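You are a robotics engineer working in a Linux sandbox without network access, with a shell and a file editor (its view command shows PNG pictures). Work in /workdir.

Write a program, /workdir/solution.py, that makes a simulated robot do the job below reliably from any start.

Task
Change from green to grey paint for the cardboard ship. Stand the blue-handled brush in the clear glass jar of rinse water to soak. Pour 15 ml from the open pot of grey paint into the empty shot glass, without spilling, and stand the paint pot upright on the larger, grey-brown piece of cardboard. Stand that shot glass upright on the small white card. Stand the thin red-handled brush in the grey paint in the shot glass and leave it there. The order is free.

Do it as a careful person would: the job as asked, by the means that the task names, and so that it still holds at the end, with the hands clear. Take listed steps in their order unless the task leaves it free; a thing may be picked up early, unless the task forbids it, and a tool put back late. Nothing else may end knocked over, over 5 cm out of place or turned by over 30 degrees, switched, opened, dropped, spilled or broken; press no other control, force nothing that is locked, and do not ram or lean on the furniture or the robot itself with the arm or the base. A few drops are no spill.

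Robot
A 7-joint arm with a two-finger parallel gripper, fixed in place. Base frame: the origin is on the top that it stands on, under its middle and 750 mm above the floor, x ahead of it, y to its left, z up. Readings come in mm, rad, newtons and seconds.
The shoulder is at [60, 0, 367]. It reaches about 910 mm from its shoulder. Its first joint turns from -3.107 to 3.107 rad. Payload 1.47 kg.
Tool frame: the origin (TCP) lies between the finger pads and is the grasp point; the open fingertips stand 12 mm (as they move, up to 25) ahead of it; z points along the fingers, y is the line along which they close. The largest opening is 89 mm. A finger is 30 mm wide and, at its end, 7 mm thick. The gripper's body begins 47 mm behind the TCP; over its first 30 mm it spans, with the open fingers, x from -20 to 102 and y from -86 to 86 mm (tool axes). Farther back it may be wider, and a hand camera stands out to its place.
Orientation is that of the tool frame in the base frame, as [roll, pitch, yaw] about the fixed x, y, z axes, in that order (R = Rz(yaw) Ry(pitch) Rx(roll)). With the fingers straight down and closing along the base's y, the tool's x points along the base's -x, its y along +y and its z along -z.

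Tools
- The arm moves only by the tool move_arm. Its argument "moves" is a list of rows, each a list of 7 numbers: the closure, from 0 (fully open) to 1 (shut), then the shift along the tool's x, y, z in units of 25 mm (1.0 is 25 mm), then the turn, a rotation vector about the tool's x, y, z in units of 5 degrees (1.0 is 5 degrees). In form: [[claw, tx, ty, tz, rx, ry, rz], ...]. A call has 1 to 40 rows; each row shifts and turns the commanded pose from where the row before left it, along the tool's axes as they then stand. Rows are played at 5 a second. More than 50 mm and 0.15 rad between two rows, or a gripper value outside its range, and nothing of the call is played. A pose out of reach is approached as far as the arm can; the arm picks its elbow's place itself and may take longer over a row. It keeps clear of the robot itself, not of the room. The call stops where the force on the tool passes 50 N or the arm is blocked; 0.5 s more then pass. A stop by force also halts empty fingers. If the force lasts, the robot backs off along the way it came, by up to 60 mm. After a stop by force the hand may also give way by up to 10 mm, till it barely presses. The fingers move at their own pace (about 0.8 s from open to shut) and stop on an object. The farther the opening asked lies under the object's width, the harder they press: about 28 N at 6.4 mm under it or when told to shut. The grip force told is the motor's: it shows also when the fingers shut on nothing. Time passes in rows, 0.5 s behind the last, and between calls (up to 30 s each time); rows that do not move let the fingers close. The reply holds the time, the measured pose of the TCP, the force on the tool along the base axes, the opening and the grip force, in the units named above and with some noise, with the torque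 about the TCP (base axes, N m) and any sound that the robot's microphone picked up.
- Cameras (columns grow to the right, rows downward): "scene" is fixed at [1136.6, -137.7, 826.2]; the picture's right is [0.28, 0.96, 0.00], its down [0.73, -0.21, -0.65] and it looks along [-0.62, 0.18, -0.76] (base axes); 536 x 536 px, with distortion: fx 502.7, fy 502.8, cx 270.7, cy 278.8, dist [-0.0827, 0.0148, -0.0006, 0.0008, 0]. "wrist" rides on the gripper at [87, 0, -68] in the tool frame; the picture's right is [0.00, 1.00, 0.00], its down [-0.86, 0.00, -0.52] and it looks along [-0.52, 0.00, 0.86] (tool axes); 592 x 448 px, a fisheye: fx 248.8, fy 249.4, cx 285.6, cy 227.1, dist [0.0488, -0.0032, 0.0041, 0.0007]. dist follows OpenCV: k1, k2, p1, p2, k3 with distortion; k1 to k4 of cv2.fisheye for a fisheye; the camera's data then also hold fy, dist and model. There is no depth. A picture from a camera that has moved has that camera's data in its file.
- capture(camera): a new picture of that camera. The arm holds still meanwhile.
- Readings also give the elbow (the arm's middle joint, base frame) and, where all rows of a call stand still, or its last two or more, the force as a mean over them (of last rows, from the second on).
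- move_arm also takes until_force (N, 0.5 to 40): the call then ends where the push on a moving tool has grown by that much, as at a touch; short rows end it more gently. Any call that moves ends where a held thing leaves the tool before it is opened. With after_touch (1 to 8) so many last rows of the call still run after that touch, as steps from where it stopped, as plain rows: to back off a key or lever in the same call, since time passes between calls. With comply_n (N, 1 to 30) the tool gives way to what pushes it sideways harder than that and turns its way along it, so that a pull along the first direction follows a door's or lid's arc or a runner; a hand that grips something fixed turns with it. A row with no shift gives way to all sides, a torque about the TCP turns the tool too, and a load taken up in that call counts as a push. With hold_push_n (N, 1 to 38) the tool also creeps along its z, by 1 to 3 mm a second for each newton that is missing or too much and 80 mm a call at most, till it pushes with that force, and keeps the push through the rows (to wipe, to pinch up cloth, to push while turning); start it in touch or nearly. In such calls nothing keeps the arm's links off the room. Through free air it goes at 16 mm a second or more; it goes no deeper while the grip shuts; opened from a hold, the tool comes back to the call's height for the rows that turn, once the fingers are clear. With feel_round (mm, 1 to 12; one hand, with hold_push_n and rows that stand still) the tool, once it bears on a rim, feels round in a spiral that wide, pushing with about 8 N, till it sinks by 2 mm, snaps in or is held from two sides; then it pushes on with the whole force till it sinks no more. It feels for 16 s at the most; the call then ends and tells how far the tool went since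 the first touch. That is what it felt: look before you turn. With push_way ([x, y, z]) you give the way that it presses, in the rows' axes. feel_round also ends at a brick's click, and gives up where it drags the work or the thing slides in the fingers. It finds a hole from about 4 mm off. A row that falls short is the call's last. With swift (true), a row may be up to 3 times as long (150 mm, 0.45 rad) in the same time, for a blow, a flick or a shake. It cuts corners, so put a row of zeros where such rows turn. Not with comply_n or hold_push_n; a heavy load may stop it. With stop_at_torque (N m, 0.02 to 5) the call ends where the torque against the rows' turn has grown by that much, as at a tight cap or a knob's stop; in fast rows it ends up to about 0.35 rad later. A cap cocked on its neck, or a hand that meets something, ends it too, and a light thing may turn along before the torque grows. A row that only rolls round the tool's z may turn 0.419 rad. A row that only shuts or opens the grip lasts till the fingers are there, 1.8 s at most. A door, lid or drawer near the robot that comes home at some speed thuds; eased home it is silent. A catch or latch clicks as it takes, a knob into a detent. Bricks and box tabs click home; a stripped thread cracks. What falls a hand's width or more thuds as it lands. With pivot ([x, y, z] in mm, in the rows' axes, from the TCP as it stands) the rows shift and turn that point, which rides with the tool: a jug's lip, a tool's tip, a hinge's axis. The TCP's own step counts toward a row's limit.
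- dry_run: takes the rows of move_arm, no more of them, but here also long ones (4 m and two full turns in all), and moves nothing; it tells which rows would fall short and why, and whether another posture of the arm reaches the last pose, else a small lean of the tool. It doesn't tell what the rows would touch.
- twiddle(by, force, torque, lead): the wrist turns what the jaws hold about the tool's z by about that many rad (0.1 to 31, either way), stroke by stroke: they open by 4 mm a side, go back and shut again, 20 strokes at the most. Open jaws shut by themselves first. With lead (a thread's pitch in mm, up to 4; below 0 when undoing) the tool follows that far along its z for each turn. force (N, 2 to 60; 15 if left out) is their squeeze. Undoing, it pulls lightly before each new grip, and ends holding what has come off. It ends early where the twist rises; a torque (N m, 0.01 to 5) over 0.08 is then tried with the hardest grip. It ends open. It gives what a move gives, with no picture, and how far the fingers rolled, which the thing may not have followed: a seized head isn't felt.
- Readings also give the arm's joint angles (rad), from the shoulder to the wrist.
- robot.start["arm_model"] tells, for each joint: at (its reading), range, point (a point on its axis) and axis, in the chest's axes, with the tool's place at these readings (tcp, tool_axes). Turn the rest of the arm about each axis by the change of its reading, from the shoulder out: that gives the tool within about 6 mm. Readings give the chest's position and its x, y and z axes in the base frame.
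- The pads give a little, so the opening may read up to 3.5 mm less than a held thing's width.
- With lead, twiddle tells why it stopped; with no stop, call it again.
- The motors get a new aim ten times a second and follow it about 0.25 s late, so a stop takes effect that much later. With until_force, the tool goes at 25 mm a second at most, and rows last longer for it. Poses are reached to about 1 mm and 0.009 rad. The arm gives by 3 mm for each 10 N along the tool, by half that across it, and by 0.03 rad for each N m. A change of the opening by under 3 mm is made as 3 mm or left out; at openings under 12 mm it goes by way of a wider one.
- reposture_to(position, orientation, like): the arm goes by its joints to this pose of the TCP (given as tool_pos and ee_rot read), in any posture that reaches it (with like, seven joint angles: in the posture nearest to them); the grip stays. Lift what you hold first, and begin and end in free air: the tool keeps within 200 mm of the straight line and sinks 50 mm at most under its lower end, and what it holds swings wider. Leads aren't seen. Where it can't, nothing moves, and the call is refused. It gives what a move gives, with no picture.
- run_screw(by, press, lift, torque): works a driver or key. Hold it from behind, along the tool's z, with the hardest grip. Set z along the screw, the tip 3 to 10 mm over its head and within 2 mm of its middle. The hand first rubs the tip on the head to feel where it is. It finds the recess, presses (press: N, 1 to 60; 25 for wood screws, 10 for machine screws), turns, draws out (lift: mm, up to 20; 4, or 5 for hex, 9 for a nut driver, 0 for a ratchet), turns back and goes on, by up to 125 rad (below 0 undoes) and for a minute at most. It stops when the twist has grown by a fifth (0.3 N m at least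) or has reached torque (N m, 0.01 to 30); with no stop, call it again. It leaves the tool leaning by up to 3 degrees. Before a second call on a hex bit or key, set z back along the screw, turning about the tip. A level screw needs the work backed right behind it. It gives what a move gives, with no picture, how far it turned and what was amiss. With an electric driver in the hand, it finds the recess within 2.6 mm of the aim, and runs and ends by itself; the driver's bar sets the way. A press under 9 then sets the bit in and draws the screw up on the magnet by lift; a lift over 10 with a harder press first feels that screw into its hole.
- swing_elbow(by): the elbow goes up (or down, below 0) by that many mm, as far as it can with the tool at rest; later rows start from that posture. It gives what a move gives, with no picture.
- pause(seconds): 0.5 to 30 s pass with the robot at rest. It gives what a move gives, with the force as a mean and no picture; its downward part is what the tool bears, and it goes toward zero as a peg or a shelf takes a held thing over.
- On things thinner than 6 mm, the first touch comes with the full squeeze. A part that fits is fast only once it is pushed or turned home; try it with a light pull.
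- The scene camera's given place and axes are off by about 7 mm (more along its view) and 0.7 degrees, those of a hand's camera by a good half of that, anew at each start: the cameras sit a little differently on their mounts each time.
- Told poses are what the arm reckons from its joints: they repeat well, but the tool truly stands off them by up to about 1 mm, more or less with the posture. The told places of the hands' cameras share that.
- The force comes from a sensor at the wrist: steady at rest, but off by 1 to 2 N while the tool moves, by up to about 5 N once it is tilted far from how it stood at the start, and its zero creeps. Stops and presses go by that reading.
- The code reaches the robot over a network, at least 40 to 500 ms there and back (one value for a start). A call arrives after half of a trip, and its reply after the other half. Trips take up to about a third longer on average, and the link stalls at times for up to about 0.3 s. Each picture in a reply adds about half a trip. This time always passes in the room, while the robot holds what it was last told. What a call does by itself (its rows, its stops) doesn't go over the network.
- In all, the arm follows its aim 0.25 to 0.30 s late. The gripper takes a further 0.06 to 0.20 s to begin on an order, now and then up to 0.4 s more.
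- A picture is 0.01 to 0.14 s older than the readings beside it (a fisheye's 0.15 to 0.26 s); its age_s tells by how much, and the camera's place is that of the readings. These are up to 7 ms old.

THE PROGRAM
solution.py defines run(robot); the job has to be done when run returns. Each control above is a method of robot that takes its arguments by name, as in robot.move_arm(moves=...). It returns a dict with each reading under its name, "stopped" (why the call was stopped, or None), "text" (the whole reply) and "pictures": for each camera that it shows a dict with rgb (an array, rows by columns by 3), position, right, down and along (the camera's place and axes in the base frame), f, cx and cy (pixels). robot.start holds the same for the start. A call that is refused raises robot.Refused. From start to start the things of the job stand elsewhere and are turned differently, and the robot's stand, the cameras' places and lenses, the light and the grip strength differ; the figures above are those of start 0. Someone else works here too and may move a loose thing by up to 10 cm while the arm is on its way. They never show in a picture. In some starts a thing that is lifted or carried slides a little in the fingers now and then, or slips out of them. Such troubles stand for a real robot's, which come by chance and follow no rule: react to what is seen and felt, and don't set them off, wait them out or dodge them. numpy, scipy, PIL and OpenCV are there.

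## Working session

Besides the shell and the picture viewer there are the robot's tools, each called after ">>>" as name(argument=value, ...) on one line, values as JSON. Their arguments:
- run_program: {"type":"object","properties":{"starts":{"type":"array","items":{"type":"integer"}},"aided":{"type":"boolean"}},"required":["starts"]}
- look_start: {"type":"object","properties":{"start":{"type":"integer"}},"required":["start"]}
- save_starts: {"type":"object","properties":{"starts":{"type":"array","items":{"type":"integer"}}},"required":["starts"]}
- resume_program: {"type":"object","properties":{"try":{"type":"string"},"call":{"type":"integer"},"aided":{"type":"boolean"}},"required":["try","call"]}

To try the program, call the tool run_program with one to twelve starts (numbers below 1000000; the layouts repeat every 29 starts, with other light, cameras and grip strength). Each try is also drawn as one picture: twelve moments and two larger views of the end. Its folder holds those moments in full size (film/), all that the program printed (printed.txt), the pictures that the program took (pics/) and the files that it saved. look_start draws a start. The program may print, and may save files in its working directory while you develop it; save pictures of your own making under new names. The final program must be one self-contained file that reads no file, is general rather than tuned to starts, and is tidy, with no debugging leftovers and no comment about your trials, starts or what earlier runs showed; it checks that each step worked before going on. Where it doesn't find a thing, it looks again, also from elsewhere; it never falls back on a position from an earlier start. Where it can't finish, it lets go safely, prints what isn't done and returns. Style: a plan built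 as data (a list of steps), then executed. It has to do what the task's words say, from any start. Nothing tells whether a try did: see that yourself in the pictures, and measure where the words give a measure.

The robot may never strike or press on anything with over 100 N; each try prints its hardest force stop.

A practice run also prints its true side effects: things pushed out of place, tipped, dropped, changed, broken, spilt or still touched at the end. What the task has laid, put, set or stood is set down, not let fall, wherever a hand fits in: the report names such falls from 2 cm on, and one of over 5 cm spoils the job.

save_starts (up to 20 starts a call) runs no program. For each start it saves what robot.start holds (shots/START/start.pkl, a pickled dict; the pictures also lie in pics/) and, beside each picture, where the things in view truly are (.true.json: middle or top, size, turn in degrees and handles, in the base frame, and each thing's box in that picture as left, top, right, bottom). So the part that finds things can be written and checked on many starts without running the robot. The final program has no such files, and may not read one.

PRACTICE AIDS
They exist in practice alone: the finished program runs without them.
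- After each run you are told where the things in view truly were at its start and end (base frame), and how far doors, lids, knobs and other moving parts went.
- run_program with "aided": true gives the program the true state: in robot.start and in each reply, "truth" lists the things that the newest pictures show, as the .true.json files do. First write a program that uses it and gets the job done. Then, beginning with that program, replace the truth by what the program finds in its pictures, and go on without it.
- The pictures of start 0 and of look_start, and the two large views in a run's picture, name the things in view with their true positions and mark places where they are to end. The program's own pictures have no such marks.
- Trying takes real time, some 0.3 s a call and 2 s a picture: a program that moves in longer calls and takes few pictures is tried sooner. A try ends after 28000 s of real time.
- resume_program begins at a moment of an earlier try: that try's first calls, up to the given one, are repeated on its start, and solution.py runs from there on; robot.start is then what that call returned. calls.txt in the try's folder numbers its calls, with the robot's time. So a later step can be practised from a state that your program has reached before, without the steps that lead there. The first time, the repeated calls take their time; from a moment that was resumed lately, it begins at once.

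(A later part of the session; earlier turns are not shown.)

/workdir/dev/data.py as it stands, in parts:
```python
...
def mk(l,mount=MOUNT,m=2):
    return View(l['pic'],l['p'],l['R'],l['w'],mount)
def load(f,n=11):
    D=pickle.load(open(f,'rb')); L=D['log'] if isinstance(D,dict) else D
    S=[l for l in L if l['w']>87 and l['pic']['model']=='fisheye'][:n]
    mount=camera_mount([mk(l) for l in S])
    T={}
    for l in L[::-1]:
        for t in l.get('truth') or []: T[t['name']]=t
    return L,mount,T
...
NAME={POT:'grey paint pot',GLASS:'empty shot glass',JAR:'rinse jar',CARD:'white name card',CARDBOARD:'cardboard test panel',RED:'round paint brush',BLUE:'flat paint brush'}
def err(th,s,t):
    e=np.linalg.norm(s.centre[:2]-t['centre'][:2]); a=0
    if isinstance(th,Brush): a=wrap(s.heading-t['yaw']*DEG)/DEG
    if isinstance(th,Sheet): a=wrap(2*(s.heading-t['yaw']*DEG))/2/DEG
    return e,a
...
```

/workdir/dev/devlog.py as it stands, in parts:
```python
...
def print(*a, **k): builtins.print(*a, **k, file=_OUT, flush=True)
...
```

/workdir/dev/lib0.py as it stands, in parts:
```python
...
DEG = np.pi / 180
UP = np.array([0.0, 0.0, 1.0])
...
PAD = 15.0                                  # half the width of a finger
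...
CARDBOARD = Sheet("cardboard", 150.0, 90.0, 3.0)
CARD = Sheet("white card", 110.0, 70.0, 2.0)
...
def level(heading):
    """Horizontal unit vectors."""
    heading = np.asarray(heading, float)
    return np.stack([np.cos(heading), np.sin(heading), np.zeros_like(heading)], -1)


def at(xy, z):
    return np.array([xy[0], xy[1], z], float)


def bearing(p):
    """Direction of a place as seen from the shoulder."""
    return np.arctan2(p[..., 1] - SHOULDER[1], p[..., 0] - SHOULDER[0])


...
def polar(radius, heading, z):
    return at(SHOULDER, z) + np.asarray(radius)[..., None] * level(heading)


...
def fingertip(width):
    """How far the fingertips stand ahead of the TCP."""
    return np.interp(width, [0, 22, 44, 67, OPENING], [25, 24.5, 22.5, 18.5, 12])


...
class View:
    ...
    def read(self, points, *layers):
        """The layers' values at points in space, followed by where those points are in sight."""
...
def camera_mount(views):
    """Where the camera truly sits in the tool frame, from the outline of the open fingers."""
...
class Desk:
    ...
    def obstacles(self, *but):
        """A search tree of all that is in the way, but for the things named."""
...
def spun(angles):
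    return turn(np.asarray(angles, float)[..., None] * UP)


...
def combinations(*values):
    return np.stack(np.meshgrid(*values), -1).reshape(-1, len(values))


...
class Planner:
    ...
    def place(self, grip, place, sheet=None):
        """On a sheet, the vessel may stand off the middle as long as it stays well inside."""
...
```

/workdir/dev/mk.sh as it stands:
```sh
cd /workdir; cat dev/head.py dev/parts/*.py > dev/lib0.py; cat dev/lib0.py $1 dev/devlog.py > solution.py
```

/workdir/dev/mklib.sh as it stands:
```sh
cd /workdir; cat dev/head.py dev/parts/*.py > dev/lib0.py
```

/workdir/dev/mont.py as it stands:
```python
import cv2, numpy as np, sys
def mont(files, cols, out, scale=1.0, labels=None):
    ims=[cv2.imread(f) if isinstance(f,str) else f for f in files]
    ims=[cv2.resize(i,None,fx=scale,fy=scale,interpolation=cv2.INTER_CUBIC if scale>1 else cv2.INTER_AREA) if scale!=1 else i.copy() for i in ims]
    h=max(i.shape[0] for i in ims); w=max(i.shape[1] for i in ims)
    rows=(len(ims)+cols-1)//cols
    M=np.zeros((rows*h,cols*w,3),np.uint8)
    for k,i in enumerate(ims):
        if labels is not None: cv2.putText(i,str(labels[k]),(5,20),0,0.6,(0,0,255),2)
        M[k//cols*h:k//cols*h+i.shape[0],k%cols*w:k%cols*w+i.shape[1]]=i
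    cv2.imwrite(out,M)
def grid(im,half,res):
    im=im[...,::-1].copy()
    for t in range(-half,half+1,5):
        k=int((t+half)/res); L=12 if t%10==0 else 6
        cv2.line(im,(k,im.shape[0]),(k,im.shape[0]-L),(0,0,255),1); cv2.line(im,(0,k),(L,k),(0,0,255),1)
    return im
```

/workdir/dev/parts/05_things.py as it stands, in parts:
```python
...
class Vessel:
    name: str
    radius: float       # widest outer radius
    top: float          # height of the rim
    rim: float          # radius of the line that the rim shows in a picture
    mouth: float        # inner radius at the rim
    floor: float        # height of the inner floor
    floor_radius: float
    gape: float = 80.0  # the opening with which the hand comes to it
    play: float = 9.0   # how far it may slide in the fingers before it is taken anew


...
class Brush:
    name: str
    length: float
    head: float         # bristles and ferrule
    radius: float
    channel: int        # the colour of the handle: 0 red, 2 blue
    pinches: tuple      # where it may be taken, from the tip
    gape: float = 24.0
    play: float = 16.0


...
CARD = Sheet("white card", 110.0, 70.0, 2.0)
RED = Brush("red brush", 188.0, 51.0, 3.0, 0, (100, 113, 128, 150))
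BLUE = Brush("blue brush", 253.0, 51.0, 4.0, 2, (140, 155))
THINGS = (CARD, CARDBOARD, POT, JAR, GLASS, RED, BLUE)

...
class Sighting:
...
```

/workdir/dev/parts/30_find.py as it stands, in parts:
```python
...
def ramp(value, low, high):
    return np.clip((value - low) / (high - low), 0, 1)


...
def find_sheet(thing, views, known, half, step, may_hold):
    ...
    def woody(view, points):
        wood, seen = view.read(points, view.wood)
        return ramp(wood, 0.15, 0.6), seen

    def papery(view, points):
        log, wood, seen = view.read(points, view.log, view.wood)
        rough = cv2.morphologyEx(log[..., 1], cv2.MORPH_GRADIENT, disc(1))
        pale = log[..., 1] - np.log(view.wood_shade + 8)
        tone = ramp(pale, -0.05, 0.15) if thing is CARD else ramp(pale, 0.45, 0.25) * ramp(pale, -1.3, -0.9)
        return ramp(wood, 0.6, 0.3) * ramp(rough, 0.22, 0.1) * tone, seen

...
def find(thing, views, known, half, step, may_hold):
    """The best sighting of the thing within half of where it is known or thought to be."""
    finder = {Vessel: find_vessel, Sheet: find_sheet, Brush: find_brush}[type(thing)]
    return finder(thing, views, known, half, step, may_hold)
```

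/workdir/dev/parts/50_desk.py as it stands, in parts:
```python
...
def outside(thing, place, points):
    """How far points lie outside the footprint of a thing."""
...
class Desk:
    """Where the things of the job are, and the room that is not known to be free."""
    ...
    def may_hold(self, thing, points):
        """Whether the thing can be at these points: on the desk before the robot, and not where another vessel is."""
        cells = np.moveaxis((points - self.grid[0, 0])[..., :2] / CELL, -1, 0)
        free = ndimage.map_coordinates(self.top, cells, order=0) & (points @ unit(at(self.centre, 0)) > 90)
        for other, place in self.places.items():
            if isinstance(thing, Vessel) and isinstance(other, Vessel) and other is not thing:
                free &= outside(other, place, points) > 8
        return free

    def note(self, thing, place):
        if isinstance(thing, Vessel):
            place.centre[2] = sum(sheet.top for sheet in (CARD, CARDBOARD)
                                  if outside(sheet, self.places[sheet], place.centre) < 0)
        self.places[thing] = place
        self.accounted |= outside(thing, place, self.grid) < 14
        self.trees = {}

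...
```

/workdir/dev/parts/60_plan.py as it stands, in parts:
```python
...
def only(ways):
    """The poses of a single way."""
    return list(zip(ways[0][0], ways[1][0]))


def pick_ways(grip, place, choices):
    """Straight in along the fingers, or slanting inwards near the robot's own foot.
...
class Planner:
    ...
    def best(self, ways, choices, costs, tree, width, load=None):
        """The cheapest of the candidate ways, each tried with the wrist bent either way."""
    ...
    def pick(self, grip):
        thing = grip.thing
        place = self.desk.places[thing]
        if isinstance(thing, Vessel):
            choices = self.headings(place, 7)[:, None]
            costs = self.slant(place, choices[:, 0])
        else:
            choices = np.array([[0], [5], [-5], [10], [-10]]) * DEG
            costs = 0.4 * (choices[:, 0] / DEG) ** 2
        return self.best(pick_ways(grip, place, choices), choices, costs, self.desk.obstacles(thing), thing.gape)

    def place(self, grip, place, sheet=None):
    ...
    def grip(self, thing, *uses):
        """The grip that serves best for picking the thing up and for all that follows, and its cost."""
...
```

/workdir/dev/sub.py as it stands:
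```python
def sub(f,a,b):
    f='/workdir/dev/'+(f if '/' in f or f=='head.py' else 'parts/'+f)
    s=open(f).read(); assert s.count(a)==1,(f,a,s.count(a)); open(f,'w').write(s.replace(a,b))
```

View /workdir/view/b.png

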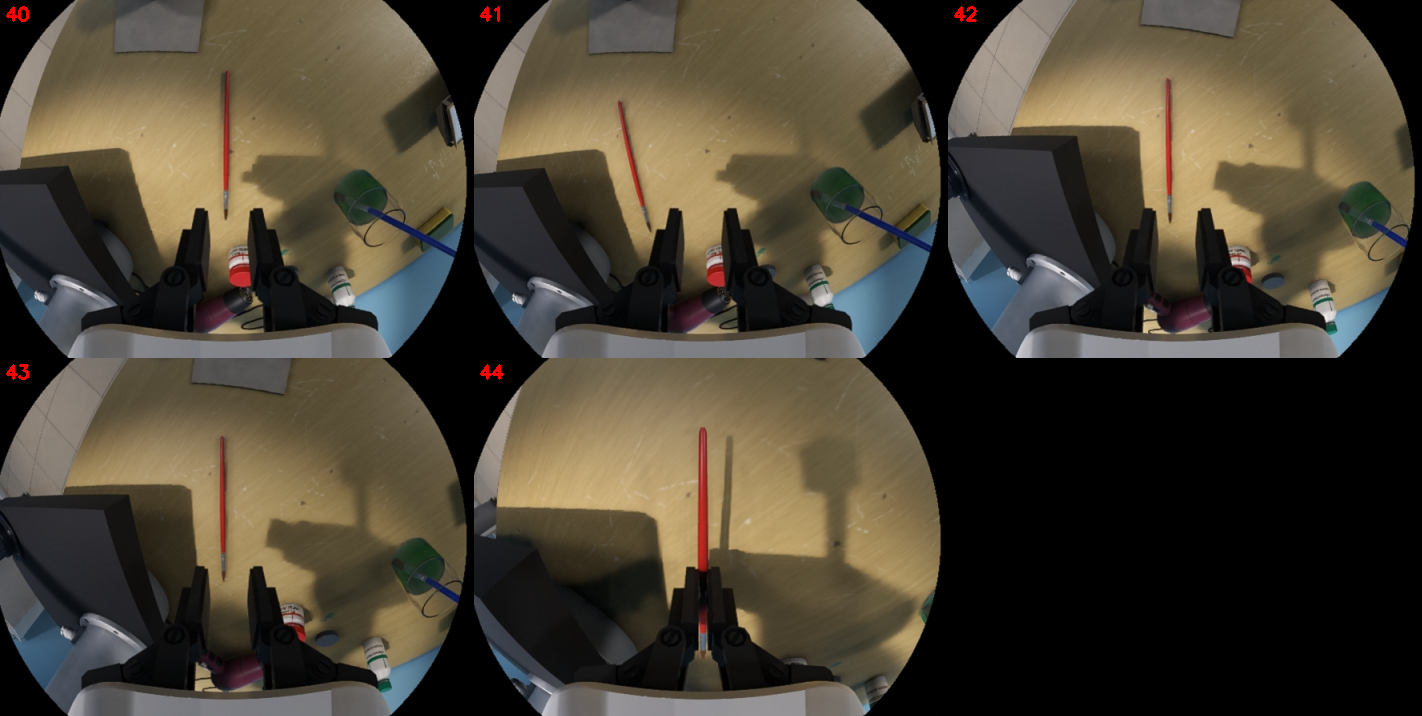

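View /workdir/view/a.png

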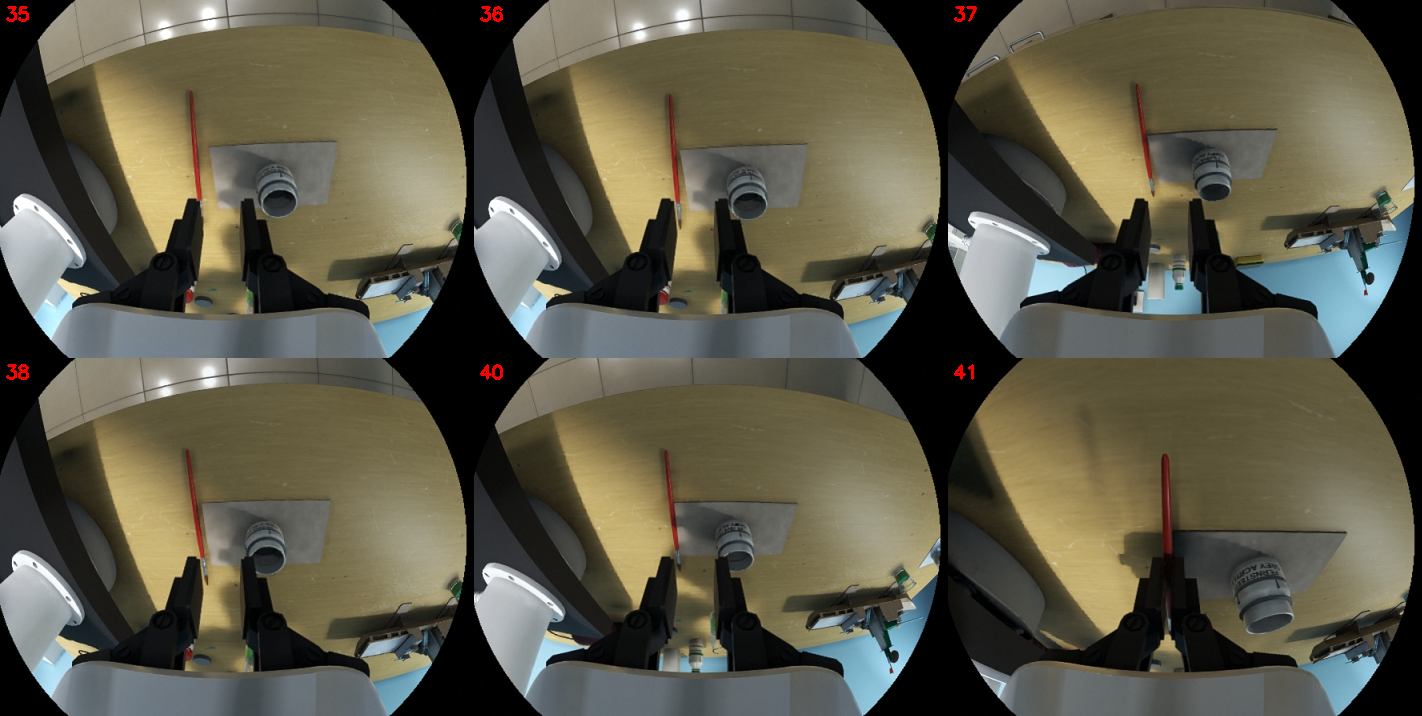

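```bash
cd /workdir/dev; cat > t_lat.py <<'E'
from data import *
out=[]
for f in sorted(glob.glob('/workdir/runs/02[0-9]*/log.pkl')):
    D=pickle.load(open(f,'rb')); tr=[t for t in D['trace'] if t['tool_pos']]
    for a,b in zip(tr,tr[1:]):
        if b['stopped'] and 20<b['gripper_width']<27 and b['tool_pos'][2]<40:
            p=np.array(b['tool_pos']); R=Rotation.from_euler('xyz',b['ee_rot']).as_matrix()
            for x in a['truth'] or []:
                if 'brush' in x['name'] and x['centre'][2]<9:
                    tip=p+R@(0,0,22); u=level(x['yaw']*DEG); d=np.array(x['centre'])-tip
                    lat=d@np.cross(UP,u); ang=np.degrees(np.arcsin(R[:,1]@u))
                    if abs(lat)<20 and abs(d@u)<100: out.append((x['name'][0],round(lat,1),round(ang,1),round(p[2],1)))
print(len(out)); print([(a,float(b),float(c)) for a,b,c,d in out if abs(b)>1.4 or abs(c)>1.5]); print(np.std([o[1] for o in out]))
E
python3 t_lat.py; cat > t_sheetstat.py <<'E'
from data import *
for f in sorted(glob.glob('/workdir/runs/02[2-9]*/log.pkl')):
    D=pickle.load(open(f,'rb')); L=D['log'][:13]; T={}
    for l in D['log'][::-1]:
        for t in l.get('truth') or []: T[t['name']]=t
    row=[]
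    V=[mk(l) for l in L]
    for th in (CARDBOARD,CARD):
        t=T[NAME[th]]; pts=at(t['centre'],th.top)+(combinations(np.linspace(-.4,.4,9)*th.length,np.linspace(-.35,.35,7)*th.width)@np.eye(2,3))@spun(t['yaw']*DEG).T
        ring=at(t['centre'],0)+(np.vstack([combinations(np.linspace(-.5,.5,9)*th.length,np.array([-1,1])*(th.width/2+10))])@np.eye(2,3))@spun(t['yaw']*DEG).T
        W=[];P=[];Q=[];O=[]
        for v in V:
            if np.linalg.norm(v.place[:2]-t['centre'][:2])>330: continue
            log,wood,seen=v.read(pts,v.log,v.wood); lo,wo,so=v.read(ring,v.log,v.wood)
            if seen.mean()>0.8 and so.mean()>0.8: W.append(np.median(wood[seen])); P.append(np.median(log[seen,1])-np.log(v.wood_shade+8)); Q.append(np.median(log[seen,1])-np.median(lo[so,1])); O.append(np.median(wo[so]))
        row.append(f'{th.name[:5]} wood {np.mean(W):5.2f}/{np.mean(O):4.2f} pale {min(P):5.2f}..{max(P):5.2f} local {np.mean(Q):5.2f}' if W else '-')
    sc=[x for x in open(f.replace('log.pkl','dev.txt')) if 'scores' in x][0][10:22]
    print(f.split('/')[-2][2:].replace('_start',' '),*row,sc)
E
python3 t_sheetstat.py
```

```text
127
[('f', 2.4, 0.3), ('r', 3.4, 0.6), ('r', 3.2, 0.4), ('r', 3.5, 0.0), ('r', 2.4, -0.0), ('r', 3.3, -0.1), ('r', 3.5, 0.8), ('r', 2.4, 0.3), ('f', 2.2, -0.1), ('f', 1.8, 0.3), ('r', 2.2, -0.2), ('r', 1.7, -0.6), ('r', 1.7, 0.1), ('r', 2.6, 0.1), ('r', 2.4, -0.6), ('r', 3.9, 0.7), ('f', 1.9, 0.1), ('r', -1.8, 0.0), ('r', 3.1, 0.0), ('f', -1.5, 0.5), ('r', -6.3, -0.6), ('f', -2.0, 0.4), ('f', 1.8, 0.1), ('r', -2.1, -0.7), ('f', 2.0, 0.6), ('r', 2.1, 0.1), ('f', 1.6, 0.3), ('f', -1.6, 0.3), ('f', 1.9, 0.2), ('f', 2.8, 0.4), ('f', 2.4, 0.2), ('f', -2.5, -0.0), ('r', -3.0, 0.3), ('r', -2.0, 0.5), ('f', -2.3, -0.0), ('r', -2.8, 0.1), ('f', 2.3, 0.3), ('r',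 1.7, 0.9), ('f', 1.9, 0.1), ('r', -7.6, 0.2), ('f', -1.8, -0.1), ('r', 2.8, -0.0), ('r', 2.0, -0.2)]
1.6972791171497994
2 17 cardb wood  0.28/0.94 pale -0.09.. 0.15 local  0.11 white wood -0.36/0.85 pale  0.42.. 0.48 local  0.30 0.69, 0.45, 
2 19 cardb wood -0.20/1.01 pale  0.00.. 0.12 local  0.10 white wood -0.74/0.95 pale  0.38.. 0.45 local  0.35 0.7, 0.78, 0
2 21 cardb wood  0.13/0.90 pale  0.39.. 0.48 local  0.12 white wood -0.41/0.86 pale  0.45.. 0.53 local  0.34 0.73, 0.32, 
2 23 cardb wood  0.21/0.97 pale  0.34.. 0.42 local  0.11 white wood -0.47/0.99 pale  0.31.. 0.49 local  0.43 0.56, 0.32, 
2 25 cardb wood  0.18/0.94 pale -0.01.. 0.07 local  0.08 white wood -0.46/0.93 pale  0.28.. 0.53 local  0.42 0.82, 0.47, 
2 26 cardb wood -0.04/0.94 pale -0.01.. 0.05 local  0.10 white wood -0.57/1.03 pale  0.35.. 0.43 local  0.40 0.68, 0.79, 
2 27 cardb wood -0.15/0.91 pale -0.11..-0.00 local  0.11 white wood -0.71/0.89 pale  0.44.. 0.45 local  0.35 0.7, 0.73, 0
2 8 cardb wood -0.16/0.96 pale -0.15.. 0.00 local  0.11 white wood -0.67/0.57 pale  0.37.. 0.43 local  0.25 0.7, 0.64, 0
3 11 cardb wood  0.06/1.00 pale -0.12..-0.06 local -0.00 white wood -0.59/0.85 pale  0.32.. 0.43 local  0.38 0.69, 0.53, 
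3 13 cardb wood -0.01/0.98 pale -0.10..-0.05 local  0.07 white wood -0.64/0.99 pale  0.36.. 0.47 local  0.42 0.69, 0.79, 
3 14 cardb wood -0.24/0.96 pale -0.24..-0.04 local  0.09 white wood -0.72/1.04 pale  0.30.. 0.38 local  0.39 0.69, 0.8, 0
3 15 cardb wood -0.09/0.90 pale -0.23..-0.08 local  0.04 white wood -0.61/0.94 pale  0.40.. 0.45 local  0.36 0.68, 0.6, 0
3 16 cardb wood -0.12/0.88 pale -0.17..-0.05 local  0.06 white wood -0.66/0.94 pale  0.41.. 0.48 local  0.36 0.65, 0.75, 
3 2 cardb wood  0.18/0.94 pale  0.14.. 0.23 local  0.17 white wood -0.60/1.01 pale  0.38.. 0.46 local  0.41 0.59, 0.54, 
3 20 cardb wood -0.11/0.87 pale -0.08.. 0.17 local  0.15 white wood -0.61/0.81 pale  0.43.. 0.51 local  0.32 0.59, 0.71, 
3 4 cardb wood  0.08/0.98 pale -0.11.. 0.09 local  0.12 white wood -0.49/1.00 pale  0.39.. 0.45 local  0.41 0.76, 0.73, 
3 5 cardb wood  0.06/0.94 pale -0.15..-0.04 local  0.05 white wood -0.49/0.99 pale  0.41.. 0.53 local  0.40 0.73, 0.71, 
3 6 cardb wood -0.12/0.93 pale -0.12..-0.09 local  0.05 white wood -0.69/0.96 pale  0.34.. 0.38 local  0.39 0.69, 0.71, 
3 7 cardb wood -0.04/0.95 pale -0.15..-0.01 local  0.09 white wood -0.55/0.77 pale  0.46.. 0.49 local  0.33 0.66, 0.71, 
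3 9 cardb wood  0.24/1.02 pale  0.12.. 0.16 local  0.07 white wood -0.36/0.69 pale  0.53.. 0.56 local  0.23 0.71, 0.46, 
4 0 cardb wood  0.04/0.95 pale -0.09..-0.04 local -0.12 white wood -0.44/0.92 pale  0.38.. 0.46 local  0.32 0.71, 0.78, 
4 10 cardb wood -0.11/0.94 pale -0.03.. 0.08 local  0.10 white wood -0.68/0.99 pale  0.34.. 0.41 local  0.39 0.59, 0.79, 
4 11 cardb wood  0.05/0.98 pale -0.12..-0.07 local -0.00 white wood -0.60/0.89 pale  0.32.. 0.44 local  0.38 0.71, 0.53, 
4 2 cardb wood  0.18/0.93 pale  0.15.. 0.23 local  0.17 white wood -0.60/1.01 pale  0.38.. 0.46 local  0.41 0.61, 0.55, 
4 24 cardb wood  0.05/0.89 pale -0.07.. 0.04 local  0.08 white wood -0.53/0.83 pale  0.43.. 0.46 local  0.33 0.66, 0.63, 
4 26 cardb wood -0.04/0.94 pale -0.01.. 0.06 local  0.10 white wood -0.57/1.02 pale  0.35.. 0.43 local  0.40 0.67, 0.75, 
4 28 cardb wood  0.05/1.03 pale -0.17..-0.07 local  0.09 white wood -0.51/0.81 pale  0.45.. 0.49 local  0.33 0.6, 0.62, 0
4 6 cardb wood -0.12/0.95 pale -0.12..-0.09 local  0.04 white wood -0.69/0.95 pale  0.34.. 0.38 local  0.38 0.72, 0.75, 
5 30 cardb wood -0.02/1.02 pale -0.18..-0.03 local  0.12 white wood -0.53/0.75 pale  0.49.. 0.56 local  0.30 0.6, 0.74, 0
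5 33 cardb wood -0.06/0.93 pale -0.07.. 0.10 local  0.15 white wood -0.73/0.80 pale  0.42.. 0.53 local  0.37 0.7, 0.77, 0
5 36 cardb wood -0.10/0.95 pale -0.17..-0.00 local  0.09 white wood -0.52/0.89 pale  0.46.. 0.51 local  0.35 0.73, 0.67, 
5 41 cardb wood -0.01/0.90 pale -0.07.. 0.02 local  0.07 white wood -0.47/0.67 pale  0.47.. 0.54 local  0.26 0.64, 0.82, 
5 44 cardb wood  0.10/0.94 pale -0.25..-0.07 local  0.05 white wood -0.33/0.96 pale  0.36.. 0.47 local  0.36 0.79, 0.55, 
5 47 cardb wood -0.04/0.95 pale -0.08..-0.04 local  0.06 white wood -0.70/0.96 pale  0.44.. 0.55 local  0.40 0.66, 0.73, 
5 50 cardb wood  0.19/0.94 pale  0.34.. 0.48 local  0.09 white wood -0.54/0.82 pale  0.45.. 0.52 local  0.33 0.65, 0.28, 
5 54 cardb wood -0.06/0.97 pale  0.05.. 0.09 local  0.11 white wood -0.80/0.92 pale  0.33.. 0.51 local  0.43 0.67, 0.61, 
```

```bash
cd /workdir/dev; python3 - <<'E'
from sub import sub
sub('30_find.py','return ramp(wood, 0.15, 0.6), seen','return ramp(wood, 0.3, 0.7), seen')
sub('30_find.py','''        tone = ramp(pale, -0.05, 0.15) if thing is CARD else ramp(pale, 0.45, 0.25) * ramp(pale, -1.3, -0.9)
        return ramp(wood, 0.6, 0.3) * ramp''','''        tone = ramp(pale, -0.1, 0.1) if thing is CARD else ramp(pale, -1.3, -0.9)
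        return ramp(wood, 0.7, 0.45) * ramp''')
sub('05_things.py','THINGS = (CARD, CARDBOARD,','THINGS = (CARDBOARD, CARD,')
sub('50_desk.py','''on the desk before the robot, and not where another vessel is."""''','''on the desk before the robot, and not where another of its kind is."""''')
sub('50_desk.py','if isinstance(thing, Vessel) and isinstance(other, Vessel) and other is not thing:','if type(other) is type(thing) and other is not thing and not isinstance(thing, Brush):')
sub('05_things.py','''    gape: float = 24.0
    play: float = 16.0
''','''    gape: float
    play: float = 16.0
''')
sub('05_things.py','(100, 113, 128, 150))','(100, 113, 128, 150), 20.0)')
sub('05_things.py','(140, 155))','(125, 140, 155), 22.0)')
E
sh mklib.sh; cat > t_sheet2.py <<'E'
from data import *
fs={}
for f in sorted(glob.glob('/workdir/runs/02[1-9]*/log.pkl')): fs[int(f.split('start')[1].split('/')[0])]=f
for s,f in sorted(fs.items()):
    if len(sys.argv)>1 and s<int(sys.argv[1]): continue
    D=pickle.load(open(f,'rb')); L=D['log'][:13]; T={}
    for l in D['log'][::-1]:
        for t in l.get('truth') or []: T[t['name']]=t
    mount=camera_mount([mk(l) for l in L]); V=[mk(l,mount) for l in L]; h=np.mean([bearing(v.p) for v in V[5:11]])
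    d=Desk(V,h); row=[]
    for th in (CARDBOARD,CARD):
        r=find(th,V,Sighting(polar(430,h,0),0,0),520,2.0,d.may_hold); e,a=err(th,r,T[NAME[th]])
        r2=find(th,V,Sighting(polar(430,h,0),0,0),520,2.0,lambda t,p:d.may_hold(t,p)&(outside(th,r,p)>20))
        d.note(th,r); row.append(f'{r.score:.2f} ({r2.score:.2f}) e{e:.0f}/{a:.0f}')
    for l in D['log'][13:]:
        if l['tag'] in('look/come_to','look/set_down') and (l['w']>40):
            for th in (CARDBOARD,CARD):
                t={x['name']:x for x in l['truth']}.get(NAME[th])
                if t and np.linalg.norm(l['p'][:2]-t['centre'][:2])<125:
                    r=find(th,[mk(l,mount)],d.places[th],115,1.5,d.may_hold); e,a=err(th,r,t); row.append(f"{th.name[0]}{r.score:.2f}/{e:.0f}")
    print(s,*row,flush=True)
E
timeout 560 python3 t_sheet2.py
```

```text
0 0.83 (0.20) e1/-2 0.64 (0.13) e2/-2 c0.66/0 c0.59/0 w0.74/2 w0.39/2
2 0.78 (0.21) e4/1 0.57 (0.11) e1/1 c0.44/2 c0.78/2 c0.60/2 w0.65/2 w0.31/2
3 0.58 (0.18) e2/-2 0.58 (0.10) e5/0 w0.84/3 w0.76/4 c0.68/1 c0.50/1 w0.78/3 w0.39/1
4 0.80 (0.18) e2/-2 0.71 (0.12) e2/2 c0.03/48 c0.65/1 c0.57/1 w0.71/2 w0.34/2
5 0.79 (0.17) e2/2 0.67 (0.13) e1/3 c0.62/1 c0.55/1 w0.83/2 w0.41/2
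6 0.77 (0.21) e3/1 0.66 (0.15) e2/1 c0.02/210 c0.54/2 c0.52/2 w0.88/1 w0.39/1
7 0.68 (0.23) e6/-2 0.56 (0.11) e6/0 c0.18/45 c0.67/3 c0.52/3 w0.78/4 w0.37/1
8 0.61 (0.18) e7/3 0.68 (0.13) e6/-2 c0.53/5 c0.50/2 w0.72/4 w0.40/2
9 0.79 (0.22) e2/2 0.57 (0.11) e2/-1 c0.20/4 c0.78/1 c0.57/1 w0.55/2 w0.32/1
10 0.80 (0.23) e3/-2 0.57 (0.12) e1/1 c0.39/6 w0.80/2 c0.74/1 c0.57/1 c0.21/1 w0.66/4 w0.31/1
11 0.66 (0.20) e4/3 0.65 (0.10) e2/0 w0.03/207 c0.57/1 c0.46/1 w0.81/3 w0.35/0
12 0.79 (0.20) e4/0 0.43 (0.11) e3/-2 c0.82/2 c0.55/2 w0.56/2 w0.26/2
```

```bash
cd /workdir/dev; (timeout 3000 python3 t_sheet2.py 13 > /tmp/sheet2.txt 2>&1 &) ; python3 - <<'E'
import glob,numpy as np
rows=[]
for f in sorted(glob.glob('/workdir/runs/02[2-9]*/dev.txt')):
    p=[list(map(float,x.split()[1:3])) for x in open(f) if x.startswith('  poured')]
    for a,b in zip(p,p[1:]):
        if a[1]>10 and b[0]>a[0]: rows.append((round(15-a[1],1),round(b[1]-a[1],1),round(b[0]-a[0],1),round(b[1],1)))
rows.sort()
import itertools
for k,g in itertools.groupby(rows,key=lambda r:r[0]): g=list(g); print(k,g[0][2],[r[1] for r in g])
E
cat t_last_gauge.py | head -40
```

```text
0.7 0.6 [0.6, 0.8, 1.0, 2.3]
0.9 0.9 [1.0, 1.2, 1.2, 2.3]
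1.1 1.0 [0.2, 1.0, 1.0, 1.0, 1.2, 1.2]
1.3 1.2 [1.0]
1.5 1.3 [0.8, 0.8, 1.0, 1.0, 1.0, 1.2]
1.7 1.4 [1.0, 1.0, 1.2, 1.4, 2.2, 2.2]
1.9 1.6 [1.2, 1.2, 1.4]
2.2 1.7 [1.3, 1.5, 1.5]
2.4 1.8 [1.7, 3.6]
3.0 2.2 [1.5, 1.9, 2.1]
3.2 2.3 [1.7, 2.3, 2.5]
3.4 2.4 [1.2, 1.2, 2.3, 2.9]
3.6 2.6 [1.2, 1.4, 1.9, 1.9, 2.1, 2.5, 2.5, 3.3]
3.8 2.7 [2.1, 2.3, 2.7]
4.0 2.8 [2.1, 2.1, 2.3, 2.5, 2.9]
4.2 2.9 [0.4, 2.5, 2.7, 2.9]
4.3 3.0 [2.4, 2.6]
4.5 3.2 [5.3]
from data import *
ims=[];lab=[]
for f in sorted(glob.glob('/workdir/runs/02[12]*/log.pkl')):
    L=pickle.load(open(f,'rb'))['log']; g=[l for l in L if 'gauge' in l['tag']]
    if g: ims.append(bgr(g[-1]['pic']['rgb'])[170:400,200:380]); lab.append(f.split('/')[-2][-9:])
mont(ims,7,'/workdir/view/a.png',1.0,lab)
```

```bash
cd /workdir/dev; python3 - <<'E'
from sub import sub
sub('60_plan.py','''            costs = 0.4 * (choices[:, 0] / DEG) ** 2
        return self.best(pick_ways(grip, place, choices), choices, costs, self.desk.obstacles(thing), thing.gape)
''','''            costs = 0.6 * (choices[:, 0] / DEG) ** 2 + 70 * self.treads_on_sheet(grip, place)
        return self.best(pick_ways(grip, place, choices), choices, costs, self.desk.obstacles(thing), thing.gape)

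    def treads_on_sheet(self, grip, place):
        """Whether a finger would come down on a sheet that lies beside the brush."""
        p, frame = only(pick_ways(grip, place, np.zeros((1, 1))))[-1]
        half = grip.thing.gape / 2 + 7
        tips = p + combinations((-PAD, 0, PAD), (-half, half), (fingertip(0),)) @ frame.T
        return any(outside(sheet, self.desk.places[sheet], tips).min() < 4 for sheet in (CARD, CARDBOARD))
''')
E
sh mk.sh; sleep 420; cat /tmp/sheet2.txt
```

```text
13 0.81 (0.21) e2/0 0.65 (0.13) e3/-1 c0.81/3 c0.57/3 w0.83/3 w0.39/3
14 0.76 (0.20) e3/2 0.63 (0.11) e4/0 c0.64/4 c0.51/1 w0.83/1 w0.42/1
15 0.57 (0.19) e4/3 0.63 (0.16) e5/-1 c0.53/2 c0.42/2 w0.85/2 w0.43/2
16 0.75 (0.20) e2/-1 0.61 (0.13) e4/0 c0.92/2 c0.61/2 w0.75/2 w0.37/2
17 0.69 (0.19) e2/-1 0.63 (0.15) e3/2 c0.55/3 c0.48/1 w0.58/4 w0.37/1
19 0.75 (0.24) e3/2 0.63 (0.11) e1/1 c0.83/2 c0.39/2 c0.63/5 c0.57/2 w0.75/3 w0.36/1
20 0.72 (0.22) e2/-3 0.50 (0.12) e1/-2 c0.64/1 c0.49/1 w0.73/1 w0.33/2
21 0.72 (0.20) e5/-1 0.68 (0.17) e5/-2 c0.76/1 c0.60/1 w0.80/3 w0.36/0
23 0.74 (0.19) e4/1 0.52 (0.17) e1/3 c0.64/1 c0.54/1 w0.64/2 w0.27/2
24 0.75 (0.22) e5/1 0.59 (0.16) e5/2 c0.79/3 c0.55/2 w0.57/3 w0.32/3
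25 0.73 (0.18) e3/-2 0.78 (0.12) e4/-1 w0.87/2 w0.87/2 c0.67/4 c0.50/4 w0.86/2 w0.91/3 w0.35/3
26 0.75 (0.20) e2/0 0.64 (0.10) e3/1 c0.09/96 c0.82/2 c0.59/2 w0.78/2 w0.40/2
```

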